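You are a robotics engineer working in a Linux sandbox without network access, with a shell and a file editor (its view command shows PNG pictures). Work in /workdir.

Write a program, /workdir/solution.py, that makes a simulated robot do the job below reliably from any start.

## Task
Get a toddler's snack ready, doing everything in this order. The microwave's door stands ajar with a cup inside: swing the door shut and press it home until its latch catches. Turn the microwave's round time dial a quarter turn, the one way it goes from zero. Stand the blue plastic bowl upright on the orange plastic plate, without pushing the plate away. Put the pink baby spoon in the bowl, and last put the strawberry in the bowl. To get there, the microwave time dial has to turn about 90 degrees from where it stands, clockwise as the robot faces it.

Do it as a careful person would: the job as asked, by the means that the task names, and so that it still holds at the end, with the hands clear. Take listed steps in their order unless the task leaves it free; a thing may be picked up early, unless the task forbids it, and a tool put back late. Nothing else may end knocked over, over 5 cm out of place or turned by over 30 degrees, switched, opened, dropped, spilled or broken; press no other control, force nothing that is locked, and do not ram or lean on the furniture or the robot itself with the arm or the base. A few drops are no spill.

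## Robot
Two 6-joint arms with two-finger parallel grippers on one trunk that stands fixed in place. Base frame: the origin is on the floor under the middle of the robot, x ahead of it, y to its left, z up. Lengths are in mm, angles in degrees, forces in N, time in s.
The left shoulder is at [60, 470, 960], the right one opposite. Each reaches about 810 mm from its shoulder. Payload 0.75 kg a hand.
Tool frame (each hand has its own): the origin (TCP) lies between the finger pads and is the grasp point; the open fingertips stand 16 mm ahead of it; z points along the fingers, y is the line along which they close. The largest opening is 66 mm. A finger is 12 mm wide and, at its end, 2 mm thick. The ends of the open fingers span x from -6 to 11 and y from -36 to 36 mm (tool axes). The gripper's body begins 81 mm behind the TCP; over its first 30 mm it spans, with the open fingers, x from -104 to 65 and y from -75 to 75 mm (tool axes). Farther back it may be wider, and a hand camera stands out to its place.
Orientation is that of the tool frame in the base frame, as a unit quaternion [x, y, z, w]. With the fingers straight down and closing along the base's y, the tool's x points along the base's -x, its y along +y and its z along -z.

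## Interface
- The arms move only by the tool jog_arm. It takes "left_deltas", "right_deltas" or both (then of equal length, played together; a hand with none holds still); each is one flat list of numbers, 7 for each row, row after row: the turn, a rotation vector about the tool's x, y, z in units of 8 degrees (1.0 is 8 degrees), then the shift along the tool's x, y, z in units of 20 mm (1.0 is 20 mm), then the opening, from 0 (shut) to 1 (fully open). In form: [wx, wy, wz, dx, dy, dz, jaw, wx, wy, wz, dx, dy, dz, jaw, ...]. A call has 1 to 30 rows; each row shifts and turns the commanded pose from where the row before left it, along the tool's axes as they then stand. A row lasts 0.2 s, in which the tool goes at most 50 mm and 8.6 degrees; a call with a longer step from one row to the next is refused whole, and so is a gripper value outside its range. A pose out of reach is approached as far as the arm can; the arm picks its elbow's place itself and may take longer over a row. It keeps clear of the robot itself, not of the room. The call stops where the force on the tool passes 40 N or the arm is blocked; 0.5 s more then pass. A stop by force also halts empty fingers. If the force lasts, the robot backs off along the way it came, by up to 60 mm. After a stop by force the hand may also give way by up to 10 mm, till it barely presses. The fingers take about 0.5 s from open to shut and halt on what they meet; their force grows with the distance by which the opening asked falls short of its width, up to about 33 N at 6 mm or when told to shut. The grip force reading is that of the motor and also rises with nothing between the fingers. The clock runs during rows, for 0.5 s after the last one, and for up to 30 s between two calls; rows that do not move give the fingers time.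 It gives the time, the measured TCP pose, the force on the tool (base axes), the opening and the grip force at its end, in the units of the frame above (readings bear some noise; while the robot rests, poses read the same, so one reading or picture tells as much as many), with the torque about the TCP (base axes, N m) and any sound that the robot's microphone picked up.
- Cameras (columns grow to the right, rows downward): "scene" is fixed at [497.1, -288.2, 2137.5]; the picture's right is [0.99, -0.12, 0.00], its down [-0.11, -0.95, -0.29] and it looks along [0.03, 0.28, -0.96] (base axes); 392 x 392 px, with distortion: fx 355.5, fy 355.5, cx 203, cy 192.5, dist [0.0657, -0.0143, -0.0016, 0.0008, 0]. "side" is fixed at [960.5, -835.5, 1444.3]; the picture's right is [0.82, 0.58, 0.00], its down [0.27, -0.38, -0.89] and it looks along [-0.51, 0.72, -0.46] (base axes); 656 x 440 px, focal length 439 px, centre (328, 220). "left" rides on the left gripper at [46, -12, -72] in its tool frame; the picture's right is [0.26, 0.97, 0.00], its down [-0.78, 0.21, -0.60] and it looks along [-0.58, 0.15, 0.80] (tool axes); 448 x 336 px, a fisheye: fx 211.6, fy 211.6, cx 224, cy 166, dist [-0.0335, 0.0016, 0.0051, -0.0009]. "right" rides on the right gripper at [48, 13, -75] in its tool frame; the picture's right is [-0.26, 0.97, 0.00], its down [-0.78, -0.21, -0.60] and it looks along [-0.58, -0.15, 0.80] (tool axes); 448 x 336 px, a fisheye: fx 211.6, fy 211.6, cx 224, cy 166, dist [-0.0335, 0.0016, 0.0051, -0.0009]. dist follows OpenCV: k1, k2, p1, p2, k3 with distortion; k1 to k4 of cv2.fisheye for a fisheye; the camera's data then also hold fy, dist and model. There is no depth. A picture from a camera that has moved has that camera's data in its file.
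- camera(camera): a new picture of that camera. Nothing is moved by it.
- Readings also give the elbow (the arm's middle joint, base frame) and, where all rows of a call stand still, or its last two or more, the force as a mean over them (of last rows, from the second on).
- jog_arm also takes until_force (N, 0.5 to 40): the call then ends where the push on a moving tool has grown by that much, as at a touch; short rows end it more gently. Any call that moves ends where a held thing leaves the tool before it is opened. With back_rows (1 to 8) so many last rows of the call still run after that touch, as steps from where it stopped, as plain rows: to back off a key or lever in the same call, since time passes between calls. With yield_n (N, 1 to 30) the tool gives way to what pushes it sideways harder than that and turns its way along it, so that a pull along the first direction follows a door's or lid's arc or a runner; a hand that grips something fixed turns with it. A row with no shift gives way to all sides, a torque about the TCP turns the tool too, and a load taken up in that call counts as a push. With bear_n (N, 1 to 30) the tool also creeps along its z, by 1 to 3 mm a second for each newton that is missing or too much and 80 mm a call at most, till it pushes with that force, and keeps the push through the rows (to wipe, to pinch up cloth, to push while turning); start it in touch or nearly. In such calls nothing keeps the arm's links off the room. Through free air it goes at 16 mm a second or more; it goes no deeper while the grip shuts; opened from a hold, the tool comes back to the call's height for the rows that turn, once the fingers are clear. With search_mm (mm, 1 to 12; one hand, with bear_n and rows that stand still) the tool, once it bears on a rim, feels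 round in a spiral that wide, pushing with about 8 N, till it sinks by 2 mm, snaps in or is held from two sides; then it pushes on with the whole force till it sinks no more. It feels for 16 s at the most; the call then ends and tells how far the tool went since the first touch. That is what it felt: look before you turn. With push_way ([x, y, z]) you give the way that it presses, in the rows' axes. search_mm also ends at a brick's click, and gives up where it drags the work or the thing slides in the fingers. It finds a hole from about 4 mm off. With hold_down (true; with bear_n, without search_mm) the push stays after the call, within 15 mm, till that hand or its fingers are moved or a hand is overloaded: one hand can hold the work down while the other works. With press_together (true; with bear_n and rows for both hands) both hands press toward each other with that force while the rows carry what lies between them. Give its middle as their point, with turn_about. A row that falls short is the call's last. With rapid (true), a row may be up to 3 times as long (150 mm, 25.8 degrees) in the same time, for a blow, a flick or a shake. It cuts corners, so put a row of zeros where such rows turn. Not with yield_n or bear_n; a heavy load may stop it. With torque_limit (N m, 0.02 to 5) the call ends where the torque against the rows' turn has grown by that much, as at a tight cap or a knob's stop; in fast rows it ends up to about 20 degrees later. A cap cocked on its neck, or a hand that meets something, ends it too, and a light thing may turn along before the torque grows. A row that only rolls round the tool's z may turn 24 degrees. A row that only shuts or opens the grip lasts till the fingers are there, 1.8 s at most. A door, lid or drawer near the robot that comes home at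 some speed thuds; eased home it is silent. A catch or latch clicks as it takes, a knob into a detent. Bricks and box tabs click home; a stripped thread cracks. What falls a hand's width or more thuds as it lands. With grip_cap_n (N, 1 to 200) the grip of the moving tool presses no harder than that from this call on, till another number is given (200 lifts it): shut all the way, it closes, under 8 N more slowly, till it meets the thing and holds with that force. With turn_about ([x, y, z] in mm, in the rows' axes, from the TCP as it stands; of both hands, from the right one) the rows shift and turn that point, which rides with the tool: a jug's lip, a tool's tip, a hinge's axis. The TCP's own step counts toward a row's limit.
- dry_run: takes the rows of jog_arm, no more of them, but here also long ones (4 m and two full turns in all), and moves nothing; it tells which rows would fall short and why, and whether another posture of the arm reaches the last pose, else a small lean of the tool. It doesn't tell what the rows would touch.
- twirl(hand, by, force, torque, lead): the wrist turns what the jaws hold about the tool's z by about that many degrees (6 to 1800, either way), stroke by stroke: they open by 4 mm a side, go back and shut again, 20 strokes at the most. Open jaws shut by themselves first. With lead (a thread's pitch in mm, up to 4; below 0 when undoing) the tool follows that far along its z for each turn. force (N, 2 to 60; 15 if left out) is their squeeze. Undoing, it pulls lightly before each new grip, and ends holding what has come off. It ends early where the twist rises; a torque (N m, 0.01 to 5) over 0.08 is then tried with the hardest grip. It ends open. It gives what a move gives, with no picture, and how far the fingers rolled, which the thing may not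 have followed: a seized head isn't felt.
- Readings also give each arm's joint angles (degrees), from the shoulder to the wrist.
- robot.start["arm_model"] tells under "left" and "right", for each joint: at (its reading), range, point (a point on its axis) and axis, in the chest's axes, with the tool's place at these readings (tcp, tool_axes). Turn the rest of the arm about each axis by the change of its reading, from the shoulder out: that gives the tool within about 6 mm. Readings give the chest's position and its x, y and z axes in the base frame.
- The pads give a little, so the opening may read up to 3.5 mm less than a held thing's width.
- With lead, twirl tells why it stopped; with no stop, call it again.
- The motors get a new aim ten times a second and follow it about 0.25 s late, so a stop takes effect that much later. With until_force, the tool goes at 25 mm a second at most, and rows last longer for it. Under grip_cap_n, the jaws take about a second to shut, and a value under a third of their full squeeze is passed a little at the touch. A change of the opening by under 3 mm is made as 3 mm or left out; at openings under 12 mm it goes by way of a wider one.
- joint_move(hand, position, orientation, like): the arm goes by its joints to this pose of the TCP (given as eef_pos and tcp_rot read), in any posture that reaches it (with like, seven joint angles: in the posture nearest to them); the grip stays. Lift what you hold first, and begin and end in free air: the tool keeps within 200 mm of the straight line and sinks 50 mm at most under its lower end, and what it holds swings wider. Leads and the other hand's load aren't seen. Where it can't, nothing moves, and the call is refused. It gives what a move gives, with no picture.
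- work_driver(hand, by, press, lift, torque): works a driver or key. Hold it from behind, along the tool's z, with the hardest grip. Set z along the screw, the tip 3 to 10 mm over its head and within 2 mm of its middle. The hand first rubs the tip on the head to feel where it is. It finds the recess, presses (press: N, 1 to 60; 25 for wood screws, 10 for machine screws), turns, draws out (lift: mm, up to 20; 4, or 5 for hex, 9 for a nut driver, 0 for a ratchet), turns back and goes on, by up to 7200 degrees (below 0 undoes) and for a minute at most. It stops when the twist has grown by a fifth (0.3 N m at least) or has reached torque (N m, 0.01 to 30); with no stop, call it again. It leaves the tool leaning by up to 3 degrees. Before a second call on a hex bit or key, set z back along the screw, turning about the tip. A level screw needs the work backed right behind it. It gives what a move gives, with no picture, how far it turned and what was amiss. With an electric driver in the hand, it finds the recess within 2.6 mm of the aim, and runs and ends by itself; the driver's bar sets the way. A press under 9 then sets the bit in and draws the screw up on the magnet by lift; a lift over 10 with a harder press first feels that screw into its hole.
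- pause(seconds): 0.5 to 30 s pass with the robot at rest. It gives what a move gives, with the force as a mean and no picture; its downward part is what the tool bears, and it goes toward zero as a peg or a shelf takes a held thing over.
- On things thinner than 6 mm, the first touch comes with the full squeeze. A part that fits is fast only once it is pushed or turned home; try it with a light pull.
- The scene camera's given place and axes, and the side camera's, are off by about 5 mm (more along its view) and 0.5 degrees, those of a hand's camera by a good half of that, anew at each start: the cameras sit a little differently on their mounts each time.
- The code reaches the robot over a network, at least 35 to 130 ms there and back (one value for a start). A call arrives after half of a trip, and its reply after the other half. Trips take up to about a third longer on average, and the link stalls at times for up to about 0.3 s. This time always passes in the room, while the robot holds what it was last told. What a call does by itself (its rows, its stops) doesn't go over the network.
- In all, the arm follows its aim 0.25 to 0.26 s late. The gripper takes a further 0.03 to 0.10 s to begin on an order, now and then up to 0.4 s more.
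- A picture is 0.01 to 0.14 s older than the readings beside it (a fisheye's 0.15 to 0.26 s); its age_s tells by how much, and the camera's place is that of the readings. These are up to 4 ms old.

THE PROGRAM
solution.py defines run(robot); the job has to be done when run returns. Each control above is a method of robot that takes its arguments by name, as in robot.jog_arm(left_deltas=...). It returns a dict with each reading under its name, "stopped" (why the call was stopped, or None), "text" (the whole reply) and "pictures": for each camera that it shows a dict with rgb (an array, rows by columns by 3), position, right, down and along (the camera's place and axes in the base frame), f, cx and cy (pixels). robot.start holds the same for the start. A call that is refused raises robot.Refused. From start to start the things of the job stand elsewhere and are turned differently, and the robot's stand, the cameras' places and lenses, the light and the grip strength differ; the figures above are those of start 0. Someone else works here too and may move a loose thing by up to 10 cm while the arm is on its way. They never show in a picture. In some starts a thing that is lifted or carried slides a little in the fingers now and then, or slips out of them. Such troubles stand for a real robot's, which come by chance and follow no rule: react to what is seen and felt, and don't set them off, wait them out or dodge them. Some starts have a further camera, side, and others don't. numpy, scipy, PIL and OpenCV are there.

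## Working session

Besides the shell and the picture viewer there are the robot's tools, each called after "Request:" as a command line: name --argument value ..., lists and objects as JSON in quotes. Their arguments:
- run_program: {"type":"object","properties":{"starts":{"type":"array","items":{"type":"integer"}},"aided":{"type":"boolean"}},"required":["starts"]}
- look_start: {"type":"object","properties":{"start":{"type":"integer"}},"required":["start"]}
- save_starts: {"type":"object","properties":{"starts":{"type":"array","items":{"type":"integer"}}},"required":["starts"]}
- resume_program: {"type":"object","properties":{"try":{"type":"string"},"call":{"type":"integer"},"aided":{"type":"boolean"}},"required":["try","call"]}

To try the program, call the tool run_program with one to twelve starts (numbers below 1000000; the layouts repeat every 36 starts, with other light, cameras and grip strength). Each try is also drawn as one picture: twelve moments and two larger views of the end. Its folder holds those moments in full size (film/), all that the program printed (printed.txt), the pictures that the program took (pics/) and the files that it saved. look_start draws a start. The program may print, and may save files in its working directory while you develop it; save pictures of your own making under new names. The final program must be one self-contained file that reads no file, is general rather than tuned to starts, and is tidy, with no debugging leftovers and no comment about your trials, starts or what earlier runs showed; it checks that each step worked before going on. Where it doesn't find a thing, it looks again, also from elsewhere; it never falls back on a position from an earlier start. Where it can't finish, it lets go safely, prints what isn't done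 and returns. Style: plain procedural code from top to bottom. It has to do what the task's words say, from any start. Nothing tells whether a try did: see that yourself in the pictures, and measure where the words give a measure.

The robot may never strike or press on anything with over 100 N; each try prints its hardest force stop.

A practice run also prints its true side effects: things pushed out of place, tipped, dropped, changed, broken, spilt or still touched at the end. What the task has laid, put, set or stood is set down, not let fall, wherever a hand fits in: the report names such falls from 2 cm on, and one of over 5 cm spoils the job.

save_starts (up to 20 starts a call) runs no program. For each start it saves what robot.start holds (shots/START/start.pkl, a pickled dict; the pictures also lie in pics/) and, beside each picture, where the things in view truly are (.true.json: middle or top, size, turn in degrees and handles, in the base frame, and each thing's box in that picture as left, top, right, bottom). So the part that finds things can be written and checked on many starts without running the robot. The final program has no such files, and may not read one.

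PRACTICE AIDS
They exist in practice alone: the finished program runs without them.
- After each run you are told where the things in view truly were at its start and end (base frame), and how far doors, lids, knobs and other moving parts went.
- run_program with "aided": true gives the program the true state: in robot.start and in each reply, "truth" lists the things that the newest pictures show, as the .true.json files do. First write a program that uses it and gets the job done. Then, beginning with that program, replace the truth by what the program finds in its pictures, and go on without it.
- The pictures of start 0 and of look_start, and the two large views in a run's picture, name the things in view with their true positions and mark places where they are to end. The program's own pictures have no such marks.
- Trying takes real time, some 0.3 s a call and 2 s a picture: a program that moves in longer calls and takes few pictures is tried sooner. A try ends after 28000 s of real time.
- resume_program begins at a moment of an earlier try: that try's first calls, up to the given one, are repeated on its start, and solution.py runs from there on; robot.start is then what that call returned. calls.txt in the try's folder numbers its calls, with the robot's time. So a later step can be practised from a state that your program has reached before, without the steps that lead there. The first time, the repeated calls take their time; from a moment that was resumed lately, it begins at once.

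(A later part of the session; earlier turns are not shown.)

```bash
cd /workdir; sed -n 230,460p src/d_things.py; cat src/z_dev.py; cat sub.py st.sh lg.sh
```

```text
    expected = (np.r_[place[name][0][:2], level_of(name)], place[name][1]) if name in place else None
    found = locate(view, name, level_of(name), expected)
    if not found:
        return False
    if view['fisheye'] and expected:
        shift = found[0] - expected[0]
        shift *= (abs(shift[2]) < 22) * np.where(UP, 1, np.hypot(*shift[:2]) < 35)
        place.update({other: (c + shift, Q) for other, (c, Q) in place.items()})
        state['counter'] += shift[2]
        state['shift'] = state['shift'] + shift
    note(name, *found[:2])
    return True


def search(names):
    """Looks for things with the fixed cameras, then over the counter with each hand. Gives those that aren't found."""
    lookouts = [('right', 5), ('right', 35), ('left', -30), ('left', -50), ('right', -20)]
    for camera, toward in [(camera, None) for camera in state['fixed cameras']] + lookouts:
        for hand in HANDS:
            park(hand)
        if not names:
            break
        if camera in HANDS:
            travel(camera, SHOULDER[camera] + rot(0, 0, toward) @ [410, 0, 170], leaning(20, toward), OPEN)
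        view = snap(camera)
        names = [name for name in names if not measure(view, name)]
    return names


def area_in_bowl(view, name):
    """How many square millimetres of a thing show within the bowl's rim."""
    c = place['bowl'][0]
    pixels = np.argwhere(coloured(view, name))[:, ::-1]
    if len(pixels) == 0:
        return 0
    count = (outside(view, [rings((56, 45.5))], c, np.eye(3), rays(view, pixels)) < 0).sum()
    return count * (np.linalg.norm(c - view['at']) / view['K'][0, 0]) ** 2


def count_served(so_far):
    """How many of bowl, spoon and strawberry are seen on their goals from above. What was there before needs less proof."""
    if off_centre() > (36 if so_far else 26):
        return 0
    view = snap('scene')
    for served, name, area in ((1, 'spoon', 330), (2, 'strawberry', 90)):
        if area_in_bowl(view, name) < (area / 3 if so_far > served else area):
            return served
    return 3


# ---------------------------------------------------------------- picking and placing

def is_held(hand, name):
    return HELD_WIDTH[name][0] < width(hand) < HELD_WIDTH[name][1]


def seen_hold(view, hand, name, hold):
    """The hold as the hand's picture shows it, since things settle and slide in the fingers."""
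    p, R = pose(hand)
    Q = R @ hold[1].T
    found = name != 'strawberry' and locate(view, name, p[2], (p - Q @ hold[0], Q), held=True)
    if not found:
        return hold
    c, Q, E = found
    tips, axes = Q.T @ (p - c), Q.T @ E @ R
    if name == 'spoon':
        return (tips, axes) if abs(tips[0]) < 75 and np.hypot(*tips[1:]) < 14 else hold
    square = rot(0, 0, heading(hold[0]) - heading(tips))
    return (square @ tips, square @ axes) if 42 < np.hypot(*tips[:2]) < 66 and 15 < tips[2] < 50 else hold


def let_go(hand, name):
    """Opens the fingers slowly and draws them back along their length."""
    set_jaw(hand, RELEASE[name], rows=4)
    p, R = pose(hand)
    creep(hand, p - 24 * R[:, 2] + 6 * UP)
    withdraw(hand, p - 50 * R[:, 2] + 25 * UP, R, step=15)


def approach(name):
    """Brings open fingers near a thing in three stages, looking and planning anew at each. Gives the last plan, or None."""
    stage, plan = 0, plan_pick(name)
    for _ in range(12):
        if not plan or stage == 3:
            return plan
        hand, hold, (p, R) = plan
        if stage == 0:
            park(HANDS[hand == 'left'])
            travel(hand, p - 75 * R[:, 2] + 50 * UP, R, OPEN)
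        else:
            back, above = (52, 24) if stage == 1 else (38, 8)
            reach(hand, p - back * R[:, 2] + above * UP, R, step=15, within=3)
        if not measure(snap(hand), name) and stage < 2:
            state['tried'].append((hand, p, R))
            return None
        plan = plan_pick(name)
        stage = min(stage + 1, agreement((p, R), plan[2])) if plan and plan[0] == hand else 0
    return None


def pick(name):
    """Grips a thing and lifts it a little. Gives the hand and its hold, or None."""
    plan = approach(name)
    if not plan:
        return None
    hand, hold, (p, R) = plan
    reach(hand, p - 30 * R[:, 2] + 3 * UP, R, JAW[name], step=10)
    creep(hand, p + 5 * UP * (name == 'spoon'), R)
    if name == 'spoon':
        touch_down(hand, 25)
    set_jaw(hand, 0, grip_cap_n=GRIP[name])
    if is_held(hand, name):
        reach(hand, pose(hand)[0] + 25 * UP, step=8, within=8)
    if is_held(hand, name):
        return hand, hold
    state['tried'].append((hand, p, R))
    let_go(hand, name)
    return None


def carry(hand, name, hold, p, R):
    """Takes a held thing to a pose, or above it, as low as what lies on the way allows. Tells whether it is still held."""
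    points = np.vstack([(np.vstack(SHAPE[name]) - hold[0]) @ hold[1], gripper(width(hand))])
    path = [blended(blend) for blend in np.linspace(lean_and_spin(hand, *pose(hand)), lean_and_spin(hand, p, R), 13)]
    there = np.array([q + points @ Q.T for q, Q in path])
    lift = np.clip((surface(there, name) + 20 - there[..., 2]).max(1), 0, 90)
    far = agreement(pose(hand), (p, R)) == 0
    for i in (0, 3, 6, 9, 12) if far else (0, 12):
        by = lift[max(i - 3, 0):i + 4].max() if far else lift.max()
        if (i or by > 5) and not move(hand, path[i][0] + by * UP, path[i][1], step=20, turn=5):
            break
    else:
        reach(hand, p + lift[-1] * UP, R, step=12, within=4)
    if is_held(hand, name):
        return True
    set_jaw(hand, RELEASE[name])
    return False


def put(hand, name, hold):
    """Carries a held thing to its goal, or to a spot from which that can be reached, and sets it down there."""
    stage, plan = 0, plan_put(hand, name, hold)
    if not plan:
        touch_down(hand, 50)
        let_go(hand, name)
        return
    first = plan[0]
    for _ in range(6):
        (p, R), thing, on_goal = plan
        back = on_goal * {'bowl': (40, 25), 'spoon': (60, 40), 'strawberry': (65, 45)}[name][stage]
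        if not carry(hand, name, hold, p - back * R[:, 2] + back / 3 * UP, R):
            return
        view = snap(hand)
        hold = seen_hold(view, hand, name, hold)
        if on_goal and not measure(view, GOAL[name]):
            carry(hand, name, hold, p - 120 * R[:, 2], R)
            any(measure(snap(camera), GOAL[name]) for camera in [hand] + state['fixed cameras'])
        plan = plan_put(hand, name, hold, plan)
        stage = min(stage + 2 - on_goal, agreement((p, R), plan[0]))
        if stage >= 2:
            break

    (p, R), (c, Q), on_goal = plan
    if not carry(hand, name, hold, p + 12 * UP, R):
        return
    by_touch = name == 'bowl' or not on_goal
    creep(hand, p + 4 * UP * by_touch, R)
    if by_touch:
        touch_down(hand, 20)
    let_go(hand, name)
    state['tried'] += [(hand, *first), (hand, p, R)]
    T = rot(0, 0, heading(Q[:, 0]))
    if name == 'spoon' and on_goal:
        note(name, place['bowl'][0] + T @ [-30, 0, 33], T @ rot(0, 28, 0))
    else:
        note(name, c, T)


def serve():
    """Takes bowl, spoon and strawberry to their goals in turn, checking all after each carry. Gives how many are there."""
    names, served = list(GOAL), 0
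    for carries_left in range(15, -1, -1):
        if search(['plate', 'bowl']):
            break
        before, served = served, count_served(served)
        if served == 3 or not carries_left:
            break
        if served != before:
            state['tried'] = []
        if names[served] in search(names[max(served, 1):]):
            break
        held = pick(names[served])
        if held:
            seen_with_empty_hand = {key: state[key] for key in ('counter', 'shift')}
            put(held[0], names[served], held[1])
            state.update(seen_with_empty_hand)
    return served


# ---------------------------------------------------------------- the job

STEPS = ('shut the microwave door', 'turn the time dial', 'stand the bowl on the plate', 'put the spoon in the bowl',
         'put the strawberry in the bowl')


def run(robot):
    place.clear()
    state.update(robot=robot, reading=robot.start, clicked=False, counter=0, shift=np.zeros(3), tried=[],
                 mount={}, jaw={}, bias={}, command={})
    state['fixed cameras'] = [camera for camera in ('scene', 'side') if camera in robot.start['pictures']]
    for hand in HANDS:
        reset_command(hand)
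        state['jaw'][hand] = OPEN
        state['mount'][hand] = find_mount(hand, as_view(robot.start['pictures'][hand]))
    park('right')

    if not (find_microwave() and shut_door()):
        done = 0
    elif not turn_dial():
        done = 1
    else:
        done = 2 + serve()

    for hand in HANDS:
        park(hand)
    print('Not done: ' + '; '.join(STEPS[done:]) + '.' if STEPS[done:] else 'The snack is ready.')


# ================= development hooks
import pickle as _pk, time as _tm, traceback as _tb, sys as _sys
np.set_printoptions(precision=1, suppress=True, linewidth=220)
_D = dict(calls=0, views=[], truth={}, all=[])
def _log(*a):
    with open('log.txt', 'a') as f: f.write(' '.join(str(x) for x in a) + '\n')
_N = {'plastic bowl': 'bowl', 'plastic plate': 'plate', 'baby spoon': 'spoon', 'strawberry': 'strawberry', 'microwave door': 'door', 'microwave time dial': 'dial'}
def _tr(name):
    t = _D['truth'].get(name)
    return '' if not t else f"T{name}={t['now']}" if 'now' in t else f"T{name}={t['centre']} yaw {t['yaw']} tilt {t.get('tilt')} z{t.get('foot_top_z')}"
class _R:
    def __init__(s, r): s.r = r; s.start = r.start; s.Refused = r.Refused
    def __getattr__(s, k):
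        def f(**kw):
            if _D['calls'] > 1500: raise RuntimeError('too many calls')
            r = getattr(s.r, k)(**kw); _D['calls'] += 1
            _D['all'].append((k, kw, {a: b for a, b in r.items() if a not in ('pictures', 'truth')}))
            for t in r.get('truth', []):
                if t['name'] in _N and 'centre' in t: _D['truth'][_N[t['name']]] = t
            h = [l for l in r['text'].split('\n') if l.startswith('heard')]
            if h or r.get('stopped'): _log('   !!', _D['calls'], k, h, (r.get('stopped') or '')[:170])
            return r
        return f
def _wrap(name, before=None, after=None):
    g = globals(); f = g[name]
    def w(*a, **k):
        if before: before(*a, **k)
        t = _tm.process_time(); r = f(*a, **k); _D['dt'] = round(_tm.process_time() - t, 1)
        if after: after(r, *a, **k)
        return r
    g[name] = w
def _mv(r, hand, p, R=None, *a, **k):
    q, Q = pose(hand); s = state['reading']
    _log('      .', _D['calls'], _sys._getframe(2).f_code.co_name, hand[0], q, 'err', q - np.array(p), 'F', s[hand + '_contact_force'], 'w', s[hand + '_width'], 'J', [round(x) for x in s[hand + '_joint angles']], 'd', round(np.linalg.norm(wrist(hand, q, Q))), 'b', state['bias'][hand])
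_wrap('move', after=_mv)
_wrap('set_jaw', after=lambda r, h, o, **k: _log('   jaw', _D['calls'], o, 'w', width(h), 'grip', state['reading'][h + '_grip_force']))
def _loc(r, view, name, level, expected=None, held=False):
    _D['views'].append((dict(view, rgb=view['rgb'].astype(np.float16), shade=None), name, level, expected, held, _D['truth'].get(name), r, _D['calls']))
    _log('   locate', _D['calls'], name, 'hand' if view['fisheye'] else 'fixed', 'held' * held, r and (r[0], round(float(heading(r[1][:, 0]))), rotvec(r[2])), _tr(name), _D['dt'])
_wrap('locate', after=_loc)
_wrap('find_panel', after=lambda r, v: _log('   panel', _D['calls'], r and (r[0], rotvec(r[1])), _D['dt']))
_wrap('door_angle', after=lambda r, *a: _log('   door', r and round(r, 1), _tr('door')))
_wrap('dial_angle', after=lambda r, *a: _log('   dial', r, _tr('dial')))
_wrap('press_door', after=lambda r, firmly: _log('   pressed', firmly, rotvec(pose('left')[1] @ on_door(0)[1].T), state['clicked'], pose('left')[0] - on_door(0)[0], _tr('door')))
def _ax(R): return f'tilt {np.degrees(np.arccos(-R[2, 2])):.0f} toward {heading(R[:, 2]):.0f}'
_wrap('plan_pick', after=lambda r, n: _log('  plan_pick', n, r and (r[0], r[1][0], _ax(r[1][1]), r[2][0], _ax(r[2][1]), round(np.linalg.norm(wrist(r[0], *r[2])))), _D['dt']))
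_wrap('plan_put', after=lambda r, h, n, hold, *a: _log('  plan_put', n, r and (r[0][0], _ax(r[0][1]), 'thing', r[1][0] - place[GOAL[n]][0] * r[2], rotvec(r[1][1] @ rot(0, 0, -heading(r[1][1][:, 0]))), 'goal' if r[2] else 'relay', round(np.linalg.norm(wrist(h, *r[0]))))))
_wrap('seen_hold', after=lambda r, v, h, n, hold: n != 'strawberry' and _log('   hold', n, width(h), r[0], rotvec(r[1] @ hold[1].T), 'same' * (r is hold)))
_wrap('let_go', before=lambda h, n: _log('   before release', _D['calls'], _tr(n), _tr(GOAL[n])), after=lambda r, h, n: _log('   after release', _D['calls'], _tr(n), _tr(GOAL[n])))
_wrap('area_in_bowl', after=lambda r, v, n: _log('   area', n, round(r)))
_wrap('count_served', after=lambda r, n: _log('# served', r, 'off', round(off_centre()), 'shift', state['shift'], 'counter', round(state['counter']), 'call', _D['calls'], 't', state['reading']['time_s']))
for _n in ('shut_door', 'turn_dial', 'pick'):
    _wrap(_n, after=lambda r, *a, _n=_n: _log('#', _n, [x for x in a if isinstance(x, str)], bool(r), 'call', _D['calls'], 't', state['reading']['time_s']))
_run = run
def run(robot):
    try: _run(_R(robot))
    except Exception:
        _log(_tb.format_exc()); raise
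    finally:
        _pk.dump(_D['views'], open('views.pkl', 'wb'))
        _pk.dump([('start', {}, {a: b for a, b in robot.start.items() if a not in ('pictures', 'truth')})] + _D['all'], open('calls.pkl', 'wb'))
A,B,C,D,Z='src/a_motion.py','src/b_vision.py','src/c_microwave.py','src/d_things.py','src/z_dev.py'
def sub(f, a, b, n=1):
    s=open(f).read(); assert s.count(a)>=1, (f,a); open(f,'w').write(s.replace(a,b) if n==0 else s.replace(a,b,n))
def between(f, a, b, new):
    s=open(f).read(); i=s.index(a); j=s.index(b,i+1) if b else len(s); open(f,'w').write(s[:i]+new+s[j:])
#!/bin/sh
# st.sh run : one line a start
for d in runs/$1_*; do echo $(basename $d | sed 's/.*start//') $(grep "^# pick" $d/log.txt | awk '{print $3 $4}' | tr -d "[]'" | sed 's/True/+/; s/False/-/; s/strawberry/berry/') dial $(grep "^   dial" $d/log.txt | awk '{print $2}') door $(grep "^   door" $d/log.txt | awk '{print $2}') none $(grep "locate.* None \|panel.* None" $d/log.txt | awk '{print $2}') stops $(grep "!!.*stopped" $d/log.txt | awk '{print $2}') $(grep -c "left the tool\|thud" $d/log.txt | sed 's/^0$//; s/^[1-9]/SLIP&/') $(grep "^# served" $d/log.txt | tail -1 | awk '{print "off", $5}'); done
#!/bin/sh
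# lg.sh run start from_call to_call [all]
awk -v a=$3 -v b=$4 -v all=$5 '{ if (match($0,/^ +(\.|locate|jaw|panel|!!|before release|after release) [0-9]+/)) { n=split(substr($0,RSTART,RLENGTH),t," "); c=t[n] } if (c>=a && c<=b && (all!="" || $1!=".")) print }' runs/$1_start$2/log.txt | sed -e 's/array//g; s/  */ /g; s/\[ /[/g; s/(the readings are from.*//; s/the force on the tool passed its limit//' | cut -c1-${W:-200}
```

```bash
cd /workdir; ls runs | tail -14; ./st.sh 016; W=220 ./lg.sh 016 119092 40 62 a
```

```text
015_start127
015_start131
016_start113546
016_start119092
016_start132957
016_start138503
016_start144049
016_start166233
016_start169006
016_start177325
016_start188417
016_start196736
016_start199509
016_start202282
113546 bowl+ bowl+ spoon- spoon+ spoon+ spoon+ berry+ dial 0 90 door -0.3 none 250 stops off 6
119092 bowl+ bowl+ spoon+ berry+ dial 0 88 door 2.0 -0.3 none stops 13 24 25 27 28 29 51 off 24
132957 bowl+ bowl+ spoon+ spoon+ berry+ dial -1 89 door -0.4 none stops off 8
138503 bowl+ bowl+ spoon+ spoon+ berry+ dial 0 88 door -0.3 none stops off 22
144049 bowl+ spoon+ berry+ dial 0 88 door -0.4 none stops off 13
166233 bowl+ spoon+ berry+ dial 0 90 door -0.3 none stops off 18
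169006 bowl+ bowl+ spoon+ spoon+ berry+ dial 0 86 door -0.5 none 170 stops off 9
177325 bowl+ bowl+ spoon+ spoon+ berry+ dial 1 88 door -0.5 none stops off 10
188417 bowl+ bowl+ spoon+ spoon+ spoon+ berry+ dial -1 90 door -0.4 none 231 284 287 stops off 19
196736 bowl+ spoon+ spoon+ berry+ dial -1 88 door -0.1 none stops off 13
199509 bowl+ bowl+ spoon+ spoon+ berry+ dial 0 91 door -0.2 none stops off 14
202282 bowl+ bowl+ spoon+ spoon+ berry+ dial 1 89 door 2.2 -0.7 none stops 15 28 30 31 33 34 35 off 4
 . 40 reach l [746.3 273.6 1041.8] err [-1.3 -3.4 0.7] F [-18.2, 6.4, -0.3] w 25.9 J [24, 38, 0, 68, -104, 29, 110] d 531 b [-0.3 -0.9]
 . 41 reach l [747.9 276.5 1040.3] err [0.3 -0.6 -0.9] F [-16.2, 7.1, 0.3] w 25.9 J [24, 38, 0, 68, -102, 29, 107] d 533 b [-0.3 -0.6]
 . 42 reach l [748.2 276.9 1040.9] err [0.6 -0.1 -0.2] F [-1.3, 0.3, 3.6] w 25.9 J [24, 38, 0, 68, -103, 29, 108] d 533 b [-0.3 -0.6]
 . 43 creep l [751.1 277.2 1040.6] err [0. 0.1 0.1] F [-13.5, 3.7, 2.0] w 25.9 J [24, 39, 0, 67, -102, 29, 107] d 536 b [-0.3 -0.5]
 . 44 creep l [753.8 278.1 1039.8] err [-0.1 0.6 -0.3] F [-17.1, 4.8, 1.2] w 25.9 J [24, 39, 0, 66, -102, 29, 107] d 537 b [-0.3 -0.7]
 . 45 creep l [756.9 276.7 1041.3] err [0.1 -1. 1.5] F [-19.1, 5.9, 0.3] w 25.9 J [24, 40, 0, 65, -101, 29, 106] d 541 b [-0.2 -0.5]
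 . 46 creep l [760. 278.9 1039. ] err [0.3 0.9 -0.3] F [-17.8, 5.4, 0.7] w 25.9 J [23, 40, 0, 64, -99, 28, 104] d 543 b [-0.3 -0.4]
 . 47 creep l [762.2 278.5 1038.4] err [-0.3 0.2 -0.6] F [-18.0, 6.3, 1.6] w 25.9 J [23, 41, 0, 63, -99, 28, 104] d 544 b [-0.3 -0.6]
 . 48 creep l [764.9 278.1 1038.5] err [-0.4 -0.4 -0.1] F [-19.4, 5.5, 0.9] w 25.9 J [23, 42, 0, 62, -99, 28, 104] d 547 b [-0.4 -0.8]
 jaw 49 0 w 11.8 grip 13.1
 . 50 turn_dial l [765.2 276.5 1033.5] err [-0.2 -2. -5.1] F [-21.7, 5.7, 1.8] w 12.5 J [24, 43, 0, 62, -98, 28, 14] d 548 b [-0.1 -0.9]
 !! 51 jog_arm [] stopped in row 3 (left hand):  at 46 N 
 jaw 51 30 w 30.4 grip 0.6
 . 52 creep l [761.8 276.6 1025.7] err [1.1 0.3 -1.1] F [21.4, -7.3, -4.3] w 30.4 J [24, 42, 0, 63, -98, 29, 15] d 545 b [0.4 0.4]
 . 53 creep l [758. 277.7 1028.2] err [0.2 1.5 -0.9] F [15.1, -6.3, -5.4] w 30.4 J [24, 41, 0, 64, -98, 29, 15] d 542 b [0.3 0.4]
 . 54 creep l [755.4 275.4 1032.4] err [0.5 -0.9 1.2] F [16.6, -6.3, -4.6] w 30.4 J [24, 41, 0, 65, -99, 29, 17] d 540 b [0.3 0.5]
 . 55 creep l [751.7 276.3 1032.6] err [-0.4 -0. -0.7] F [20.6, -7.4, -4.0] w 30.4 J [24, 40, 0, 66, -100, 29, 18] d 536 b [0.2 -0.1]
 . 56 creep l [749.7 276.9 1036.2] err [0.4 0.5 0.6] F [19.2, -6.5, -4.6] w 30.4 J [24, 39, 0, 67, -99, 29, 16] d 536 b [0.3 -0.1]
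 . 57 creep l [746.3 276.4 1036.8] err [-0. -0. -1.] F [20.9, -8.2, -3.2] w 30.4 J [24, 39, 0, 68, -99, 30, 16] d 534 b [0.5 0.4]
 . 58 creep l [742.8 275.8 1041.1] err [-0.8 -0.6 1.2] F [19.7, -9.2, -3.2] w 30.4 J [25, 38, 0, 69, -100, 29, 17] d 531 b [0.3 0.3]
 . 59 creep l [740.4 277. 1041.2] err [-0.3 0.5 -0.9] F [17.2, -6.7, -4.8] w 30.4 J [25, 37, 0, 70, -100, 29, 18] d 529 b [0.2 -0. ]
 . 60 <genexpr> l [707.1 273.3 1047.1] err [0.9 -0.2 0.1] F [17.1, -7.0, -3.9] w 30.4 J [27, 31, 0, 79, -104, 32, 23] d 502 b [0.3 0.2]
 . 61 reach l [682.7 275.3 1042.8] err [-2.6 -3.2 -0.2] F [15.0, -9.1, -3.0] w 30.4 J [25, 25, 0, 89, -115, 28, 123] d 471 b [0.1 0. ]
 . 62 reach l [685.8 279.1 1044.5] err [0.5 0.6 1.4] F [-11.3, 3.9, 1.9] w 30.4 J [25, 25, 0, 89, -117, 27, 124] d 472 b [0.1 0. ]
```

```bash
cd /workdir; W=230 ./lg.sh 016 113546 150 300; cat t27.py
```

```text
 locate 150 spoon hand (([606.7, -302.9, 910.7]), -121, ([1.6, -0.6, 0. ])) 0.1
 plan_pick spoon ('right', ([-20. , 0. , 2.6]), 'tilt 30 toward 180', ([617.1, -285.8, 913.3]), 'tilt 30 toward 59', 531) 0.2
 locate 153 spoon hand (([605. , -302.1, 911.3]), -121, ([2.1, -0.1, 0. ])) 0.1
 plan_pick spoon ('right', ([-50. , 0. , 2.6]), 'tilt 30 toward 180', ([630.8, -259.3, 913.9]), 'tilt 30 toward 59', 550) 0.2
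 locate 155 spoon hand (([607.4, -302.9, 908.4]), -121, ([0.2, 0.1, 0. ])) 0.1
 plan_pick spoon ('right', ([-20. , 0. , 2.6]), 'tilt 30 toward 180', ([617.8, -285.9, 911.1]), 'tilt 30 toward 59', 531) 0.2
 locate 158 spoon hand (([606.6, -302.6, 910.7]), -121, ([1.5, -0.5, 0. ])) 0.1
 plan_pick spoon ('right', ([-20. , 0. , 2.6]), 'tilt 30 toward 180', ([617. , -285.5, 913.4]), 'tilt 30 toward 59', 531) 0.2
 locate 161 spoon hand (([605.3, -302.2, 911.3]), -121, ([2. , -0.1, 0. ])) 0.1
 plan_pick spoon ('right', ([-50. , 0. , 2.6]), 'tilt 30 toward 180', ([631.1, -259.4, 914. ]), 'tilt 30 toward 59', 550) 0.2
 locate 163 spoon hand (([607.4, -303.1, 908.8]), -121, ([0.3, 0.2, 0. ])) 0.1
 plan_pick spoon ('right', ([-20. , 0. , 2.6]), 'tilt 30 toward 180', ([617.7, -286. , 911.5]), 'tilt 30 toward 59', 531) 0.2
 locate 166 spoon hand (([606.8, -302.7, 909.9]), -121, ([1.3, -0.4, 0. ])) 0.1
 plan_pick spoon ('right', ([-20. , 0. , 2.6]), 'tilt 30 toward 180', ([617.2, -285.6, 912.6]), 'tilt 30 toward 59', 531) 0.2
 locate 168 spoon hand (([605.2, -302.1, 911.5]), -121, ([2.1, -0.2, 0. ])) 0.1
 plan_pick spoon ('right', ([-50. , 0. , 2.6]), 'tilt 30 toward 180', ([631. , -259.3, 914.1]), 'tilt 30 toward 59', 550) 0.2
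# pick ['spoon'] False call 168 t 222.7
 locate 171 plate fixed (([607.9, 93.5, 911.9]), -144, ([-0., 0., 0.])) 0.1
 locate 171 bowl fixed (([602.1, 91.2, 917.9]), 30, ([0., -0., 0.])) 0.1
 area spoon 0
# served 1 off 6 shift [-1.1 -4.1 -4.2] counter 911 call 172 t 228.5
 locate 173 spoon fixed (([605.1, -302.3, 911.5]), -122, ([0., -0., 0.])) 0.1
 locate 173 strawberry fixed (([589.5, 232.2, 911.4]), -140, ([0., 0., 0.])) 0.0
 plan_pick spoon ('right', ([8. , 0. , 1.4]), 'tilt 15 toward 180', ([600.8, -309.1, 912.9]), 'tilt 15 toward 58', 551) 0.2
 locate 175 spoon hand (([608. , -305.7, 915.2]), -122, ([2. , -0.2, 0. ])) 0.1
 plan_pick spoon ('right', ([8. , 0. , 1.4]), 'tilt 15 toward 180', ([603.7, -312.5, 916.6]), 'tilt 15 toward 58', 554) 0.2
 locate 177 spoon hand (([607.3, -304.5, 914.4]), -122, ([2.3, -0.5, 0. ])) 0.1
 plan_pick spoon ('right', ([8. , 0. , 1.4]), 'tilt 15 toward 180', ([603.1, -311.3, 915.8]), 'tilt 15 toward 58', 553) 0.2
 locate 179 spoon hand (([606.4, -304.1, 913.7]), -122, ([2.1, 0. , 0. ])) 0.1
 plan_pick spoon ('right', ([8. , 0. , 1.4]), 'tilt 15 toward 180', ([602.2, -310.9, 915. ]), 'tilt 15 toward 58', 553) 0.2
 jaw 194 0 w 7.4 grip 31.9
# pick ['spoon'] True call 195 t 255.4
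 plan_put spoon (([577.1, -392. , 915. ]), 'tilt 15 toward -90', 'thing', ([577.1, -400. , 913.7]), ([0., 0., 0.]), 'relay', 558)
 locate 202 spoon hand held (([577. , -402. , 932.9]), 90, ([-2.5, -3.1, 0. ])) 0.0
 hold spoon 7.4 [10.7 -0.3 2.4] [-3.1 2.5 0.1] 
 plan_put spoon (([577.4, -389.3, 916. ]), 'tilt 18 toward -80', 'thing', ([577.1, -400. , 913.7]), ([0., 0., 0.]), 'relay', 550)
 before release 211 
 jaw 212 24 w 24.2 grip 0.1
 after release 218 
 locate 221 plate fixed (([609.1, 91.7, 914.1]), -144, ([-0., 0., 0.])) 0.1
 locate 221 bowl fixed (([603.4, 89.4, 920.1]), 30, ([0., -0., 0.])) 0.1
 area spoon 0
# served 1 off 6 shift [0.1 -5.9 -2. ] counter 914 call 222 t 293.2
 locate 223 spoon fixed (([574.8, -398.2, 913.7]), 90, ([-0., -0., 0.])) 0.1
 locate 223 strawberry fixed (([590.8, 230.4, 913.6]), -140, ([0., 0., 0.])) 0.0
 plan_pick spoon ('right', ([-50. , 0. , 3.9]), 'tilt 48 toward 0', ([575. , -448.1, 917.6]), 'tilt 48 toward 90', 543) 0.2
 locate 226 spoon hand (([571.6, -396.5, 910.3]), 89, ([3.1, -0.5, 0. ])) 0.1
 plan_pick spoon ('right', ([-50. , 0. , 3.9]), 'tilt 48 toward 0', ([571.1, -446.5, 914.2]), 'tilt 48 toward 89', 537) 0.2
 locate 228 spoon hand (([570.5, -394.1, 907.3]), 90, ([2.4, -0.6, 0. ])) 0.1
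 plan_pick spoon ('right', ([-50. , 0. , 3.9]), 'tilt 48 toward 0', ([570.6, -444.1, 911.3]), 'tilt 48 toward 90', 537) 0.2
 locate 230 spoon hand (([570.3, -391.7, 905.1]), 90, ([2. , -0.7, 0. ])) 0.1
 plan_pick spoon ('right', ([-50. , 0. , 3.9]), 'tilt 48 toward 0', ([570.5, -441.7, 909. ]), 'tilt 48 toward 90', 536) 0.2
 jaw 242 0 w 10.2 grip 31.4
# pick ['spoon'] True call 243 t 320.4
 plan_put spoon (([528.8, -37.1, 909. ]), 'tilt 48 toward -15', 'thing', ([577.1, -50. , 905.1]), ([0., 0., 0.]), 'relay', 578)
 locate 250 spoon hand held None 0.1
 hold spoon 10.2 [-50. 0. 3.9] [0. 0. 0.] same
 plan_put spoon (([528.8, -37.1, 909. ]), 'tilt 48 toward -15', 'thing', ([577.1, -50. , 905.1]), ([0., 0., 0.]), 'relay', 578)
 before release 259 
 jaw 260 24 w 13.3 grip 0.1
 after release 266 
 locate 272 plate fixed (([604.6, 98.1, 905.5]), -144, ([-0., 0., 0.])) 0.0
 locate 272 bowl fixed (([598.9, 95.8, 911.5]), 30, ([0., -0., 0.])) 0.1
 area spoon 0
# served 1 off 6 shift [-4.3 0.5 -10.6] counter 905 call 273 t 362.2
 locate 274 spoon fixed (([569. , -45.4, 905.1]), -15, ([-0., -0., 0.])) 0.1
 locate 274 strawberry fixed (([586.3, 236.8, 905. ]), -140, ([0., 0., 0.])) 0.0
 plan_pick spoon ('left', ([-50. , 0. , 3.9]), 'tilt 48 toward 0', ([520.6, -32.6, 909. ]), 'tilt 48 toward -27', 546) 0.2
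 locate 277 spoon hand (([591.3, -32.5, 900.2]), -15, ([-1.2, -1.3, 0. ])) 0.1
 plan_pick spoon ('left', ([-50. , 0. , 3.9]), 'tilt 48 toward 0', ([542.9, -19.7, 904.2]), 'tilt 48 toward -27', 548) 0.2
 locate 279 spoon hand (([594.8, -36.6, 896. ]), -14, ([-0.4, -0.4, 0. ])) 0.1
 plan_pick spoon ('left', ([-50. , 0. , 3.9]), 'tilt 48 toward 0', ([546.4, -24.2, 900. ]), 'tilt 48 toward -26', 554) 0.2
 locate 281 spoon hand (([603.7, -41.4, 893. ]), -14, ([-0.3, 1.3, 0. ])) 0.1
 plan_pick spoon ('left', ([-50. , 0. , 3.9]), 'tilt 48 toward 0', ([555.2, -29.2, 896.9]), 'tilt 48 toward -26', 563) 0.2
 jaw 292 0 w 9.9 grip 31.3
# pick ['spoon'] True call 294 t 388.7
 plan_put spoon (([564.5, 139.8, 960.4]), 'tilt 30 toward -30', 'thing', ([-29.1, 16.8, 41.7]), ([9. , 15.6, 0. ]), 'goal', 533)
 locate 300 spoon hand held (([572. , 138.1, 1009.8]), -32, ([-4.2, 0.8, 0. ])) 0.0
 hold spoon 9.9 [-43.9 -2.7 9.4] [-4.5 -1.5 0.9] 
 locate 300 bowl hand (([613.2, 84.2, 898.6]), 30, ([-2.7, -1.6, 0. ])) 0.1
 plan_put spoon (([549.1, 118.1, 962.9]), 'tilt 32 toward -34', 'thing', ([-29.1, 16.8, 41.7]), ([9. , 15.6, 0. ]), 'goal', 528)
from vt import *
ims=[]
for a in sys.argv[2:]:
    run,start,calls=a.split(':')
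    for rec in load(run,start):
        if str(rec[-1]) in calls.split(',') and rec[1]==sys.argv[1]:
            v=prep(rec[0]); ims.append(draw((v,*rec[1:]),locate(v,*rec[1:5])))
sheet(ims)
```

```bash
cd /workdir; ls runs/016_start119092 runs/016_start119092/film; cat runs/016_start119092/printed.txt; W=230 ./lg.sh 016 119092 64 175
```

```text
runs/016_start119092:
calls.pkl
calls.txt
film
film.png
log.txt
pics
printed.txt
solution.py
views.pkl

runs/016_start119092/film:
00_0s.png
01_39s.png
02_61s.png
03_96s.png
04_115s.png
05_154s.png
06_181s.png
07_238s.png
08_261s.png
09_308s.png
10_360s.png
11_365s.png
The snack is ready.
 panel 64 (([778.8, 277.9, 1038.5]), ([-0.6, 2.1, -5.1])) 1.7
 dial 88 
# turn_dial [] True call 64 t 109.3
 locate 66 plate fixed (([606.9, 84.2, 914.2]), -148, ([-0., 0., 0.])) 0.0
 locate 66 bowl fixed (([557.1, -219.9, 913.5]), 47, ([0., 0., 0.])) 0.0
# served 0 off 308 shift [0. 0. 0.] counter 913 call 66 t 114.8
 locate 67 spoon fixed (([533.4, -374.7, 913.4]), 77, ([0., 0., 0.])) 0.1
 locate 67 strawberry fixed (([587.8, 241.9, 913.3]), 48, ([0., 0., 0.])) 0.0
 plan_pick bowl ('right', ([-51.5, -0. , 27. ]), 'tilt 21 toward 0', ([520.6, -256.3, 940.5]), 'tilt 21 toward 45', 474) 0.3
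 locate 69 bowl hand (([557.3, -234. , 913.7]), 47, ([-1.9, -1.2, 0. ])) 0.1
 plan_pick bowl ('right', ([-51.5, -0. , 27. ]), 'tilt 21 toward 0', ([520.9, -270.4, 940.7]), 'tilt 21 toward 45', 470) 0.3
 locate 72 bowl hand (([557.4, -233.6, 912.6]), 47, ([-2.1, -0.9, 0. ])) 0.1
 plan_pick bowl ('right', ([-51.5, -0. , 27. ]), 'tilt 21 toward 0', ([521. , -270. , 939.6]), 'tilt 21 toward 45', 470) 0.3
 locate 74 bowl hand (([558.5, -233.4, 912.2]), 47, ([-2.3, -0.9, 0. ])) 0.1
 plan_pick bowl ('right', ([-51.5, -0. , 27. ]), 'tilt 21 toward 0', ([522.1, -269.9, 939.2]), 'tilt 21 toward 45', 470) 0.3
 jaw 82 0 w 2.6 grip 32.8
# pick ['bowl'] True call 83 t 137.0
 plan_put bowl (([561.3, 23.6, 936. ]), 'tilt 42 toward 45', 'thing', ([-6.2, -6.2, 16.3]), ([14.8, -14.8, 0. ]), 'goal', 575)
 locate 89 bowl hand held (([578.1, 48.8, 973.5]), 45, ([-4. , 4.6, 0. ])) 0.0
 hold bowl 2.6 [-49.5 -0. 25.8] [0.7 6.1 -7.3] 
 locate 89 plate hand (([608.4, 67.5, 915.7]), -148, ([-0.4, -0.6, 0. ])) 0.0
 plan_put bowl (([538.4, -106.2, 938.4]), 'tilt 22 toward 26', 'thing', ([583.7, -80.1, 918.9]), ([3.5, -6.1, 0. ]), 'relay', 551)
 locate 95 bowl hand held (([583.4, -81.7, 940.4]), 30, ([1.1, 0.2, 0. ])) 0.1
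 hold bowl 2.6 [-49.1 0. 25.8] [1. -0.4 0.2] 
 plan_put bowl (([538.7, -106. , 938.4]), 'tilt 22 toward 29', 'thing', ([583.7, -80.1, 918.9]), ([3.5, -6.1, 0. ]), 'relay', 549)
 before release 107 
 jaw 108 26 w 26.2 grip 0.1
 after release 114 
 locate 117 plate fixed (([608.6, 70.3, 913. ]), -148, ([-0., 0., 0.])) 0.1
 locate 117 bowl fixed (([581.5, -83. , 912.4]), 30, ([0., 0., 0.])) 0.1
# served 0 off 156 shift [1.4 -13.6 -1.2] counter 912 call 117 t 181.1
 locate 118 spoon fixed (([534.7, -389.2, 912.2]), 77, ([-0., 0., 0.])) 0.1
 locate 118 strawberry fixed (([589.5, 228.3, 912.1]), 48, ([0., 0., 0.])) 0.0
 plan_pick bowl ('left', ([-51.5, -9. , 27. ]), 'tilt 44 toward -74', ([530. , -92. , 939.4]), 'tilt 53 toward -57', 574) 0.3
 locate 121 bowl hand (([590.7, -70.6, 903.4]), 30, ([-2.6, -3. , 0. ])) 0.1
 plan_pick bowl ('left', ([-51.5, -9. , 27. ]), 'tilt 44 toward -74', ([539.2, -79.6, 930.4]), 'tilt 53 toward -57', 569) 0.4
 locate 124 bowl hand (([591.7, -75.7, 903.3]), 30, ([-2.6, -2.8, 0. ])) 0.1
 plan_pick bowl ('left', ([-51.5, -9. , 27. ]), 'tilt 44 toward -74', ([540.2, -84.7, 930.3]), 'tilt 53 toward -57', 573) 0.4
 locate 127 bowl hand (([592.8, -72. , 904.3]), 30, ([-2.7, -3.3, 0. ])) 0.1
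 plan_pick bowl ('left', ([-51.5, -9. , 27. ]), 'tilt 44 toward -74', ([541.3, -81. , 931.3]), 'tilt 53 toward -57', 572) 0.3
 jaw 136 0 w 5.8 grip 33.2
# pick ['bowl'] True call 137 t 209.3
 plan_put bowl (([579.8, 47.7, 939.1]), 'tilt 44 toward -44', 'thing', ([0., 0., 7.]), ([0., 0., 0.]), 'goal', 540)
 locate 143 bowl hand held (([601.1, 98.3, 955.4]), 30, ([-2.1, 1.5, 0. ])) 0.1
 hold bowl 5.8 [-50.2 -8.8 26.8] [-1.2 2.3 3.8] 
 locate 143 plate hand (([617.2, 82.7, 901.8]), -148, ([-2.1, -3.7, 0. ])) 0.1
 plan_put bowl (([578.1, 49.9, 935.7]), 'tilt 45 toward -43', 'thing', ([0., 0., 7.]), ([0., 0., 0.]), 'goal', 535)
 locate 146 bowl hand held (([608.1, 94.4, 933.7]), 30, ([0.3, 1.6, 0. ])) 0.0
 hold bowl 5.8 [-52.3 -9.2 29. ] [1. 1.3 2.1] 
 locate 146 plate hand (([619. , 82.2, 900.8]), -148, ([-2.4, -3.7, 0. ])) 0.1
 plan_put bowl (([578.2, 48.1, 936.9]), 'tilt 43 toward -42', 'thing', ([0., 0., 7.]), ([0., 0., 0.]), 'goal', 541)
 before release 156 
 jaw 157 26 w 25.6 grip 0.0
 after release 163 
 locate 166 plate fixed (([620.3, 81.9, 905. ]), -148, ([-0., 0., 0.])) 0.0
 locate 166 bowl fixed (([617.6, 76.3, 910.8]), 30, ([0., -0., 0.])) 0.1
 area spoon 0
# served 1 off 6 shift [12.7 -2.6 -9.1] counter 904 call 167 t 245.9
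 locate 168 spoon fixed (([546. , -378.3, 904.4]), 77, ([-0., 0., 0.])) 0.1
 locate 168 strawberry fixed (([601.4, 239.4, 904.3]), 48, ([0., 0., 0.])) 0.0
 plan_pick spoon ('right', ([-50. , 0. , 3.9]), 'tilt 48 toward 0', ([535. , -427.1, 908.3]), 'tilt 48 toward 77', 464) 0.2
 locate 171 spoon hand (([536.3, -383. , 914.2]), 74, ([-1.6, -0.8, 0. ])) 0.1
 plan_pick spoon ('right', ([-50. , 0. , 3.9]), 'tilt 48 toward 0', ([522.1, -431. , 918.2]), 'tilt 48 toward 74', 445) 0.1
 locate 173 spoon hand (([535.2, -386. , 917.5]), 74, ([-0.6, -0.3, 0. ])) 0.1
 plan_pick spoon ('right', ([-50. , 0. , 3.9]), 'tilt 48 toward 0', ([521.1, -434. , 921.4]), 'tilt 48 toward 74', 446) 0.2
 locate 175 spoon hand (([535.8, -385.5, 917.1]), 73, ([-0.8, -0.4, 0. ])) 0.1
 plan_pick spoon ('right', ([-50. , 0. , 3.9]), 'tilt 48 toward 0', ([521.5, -433.4, 921.1]), 'tilt 48 toward 73', 445) 0.2
```

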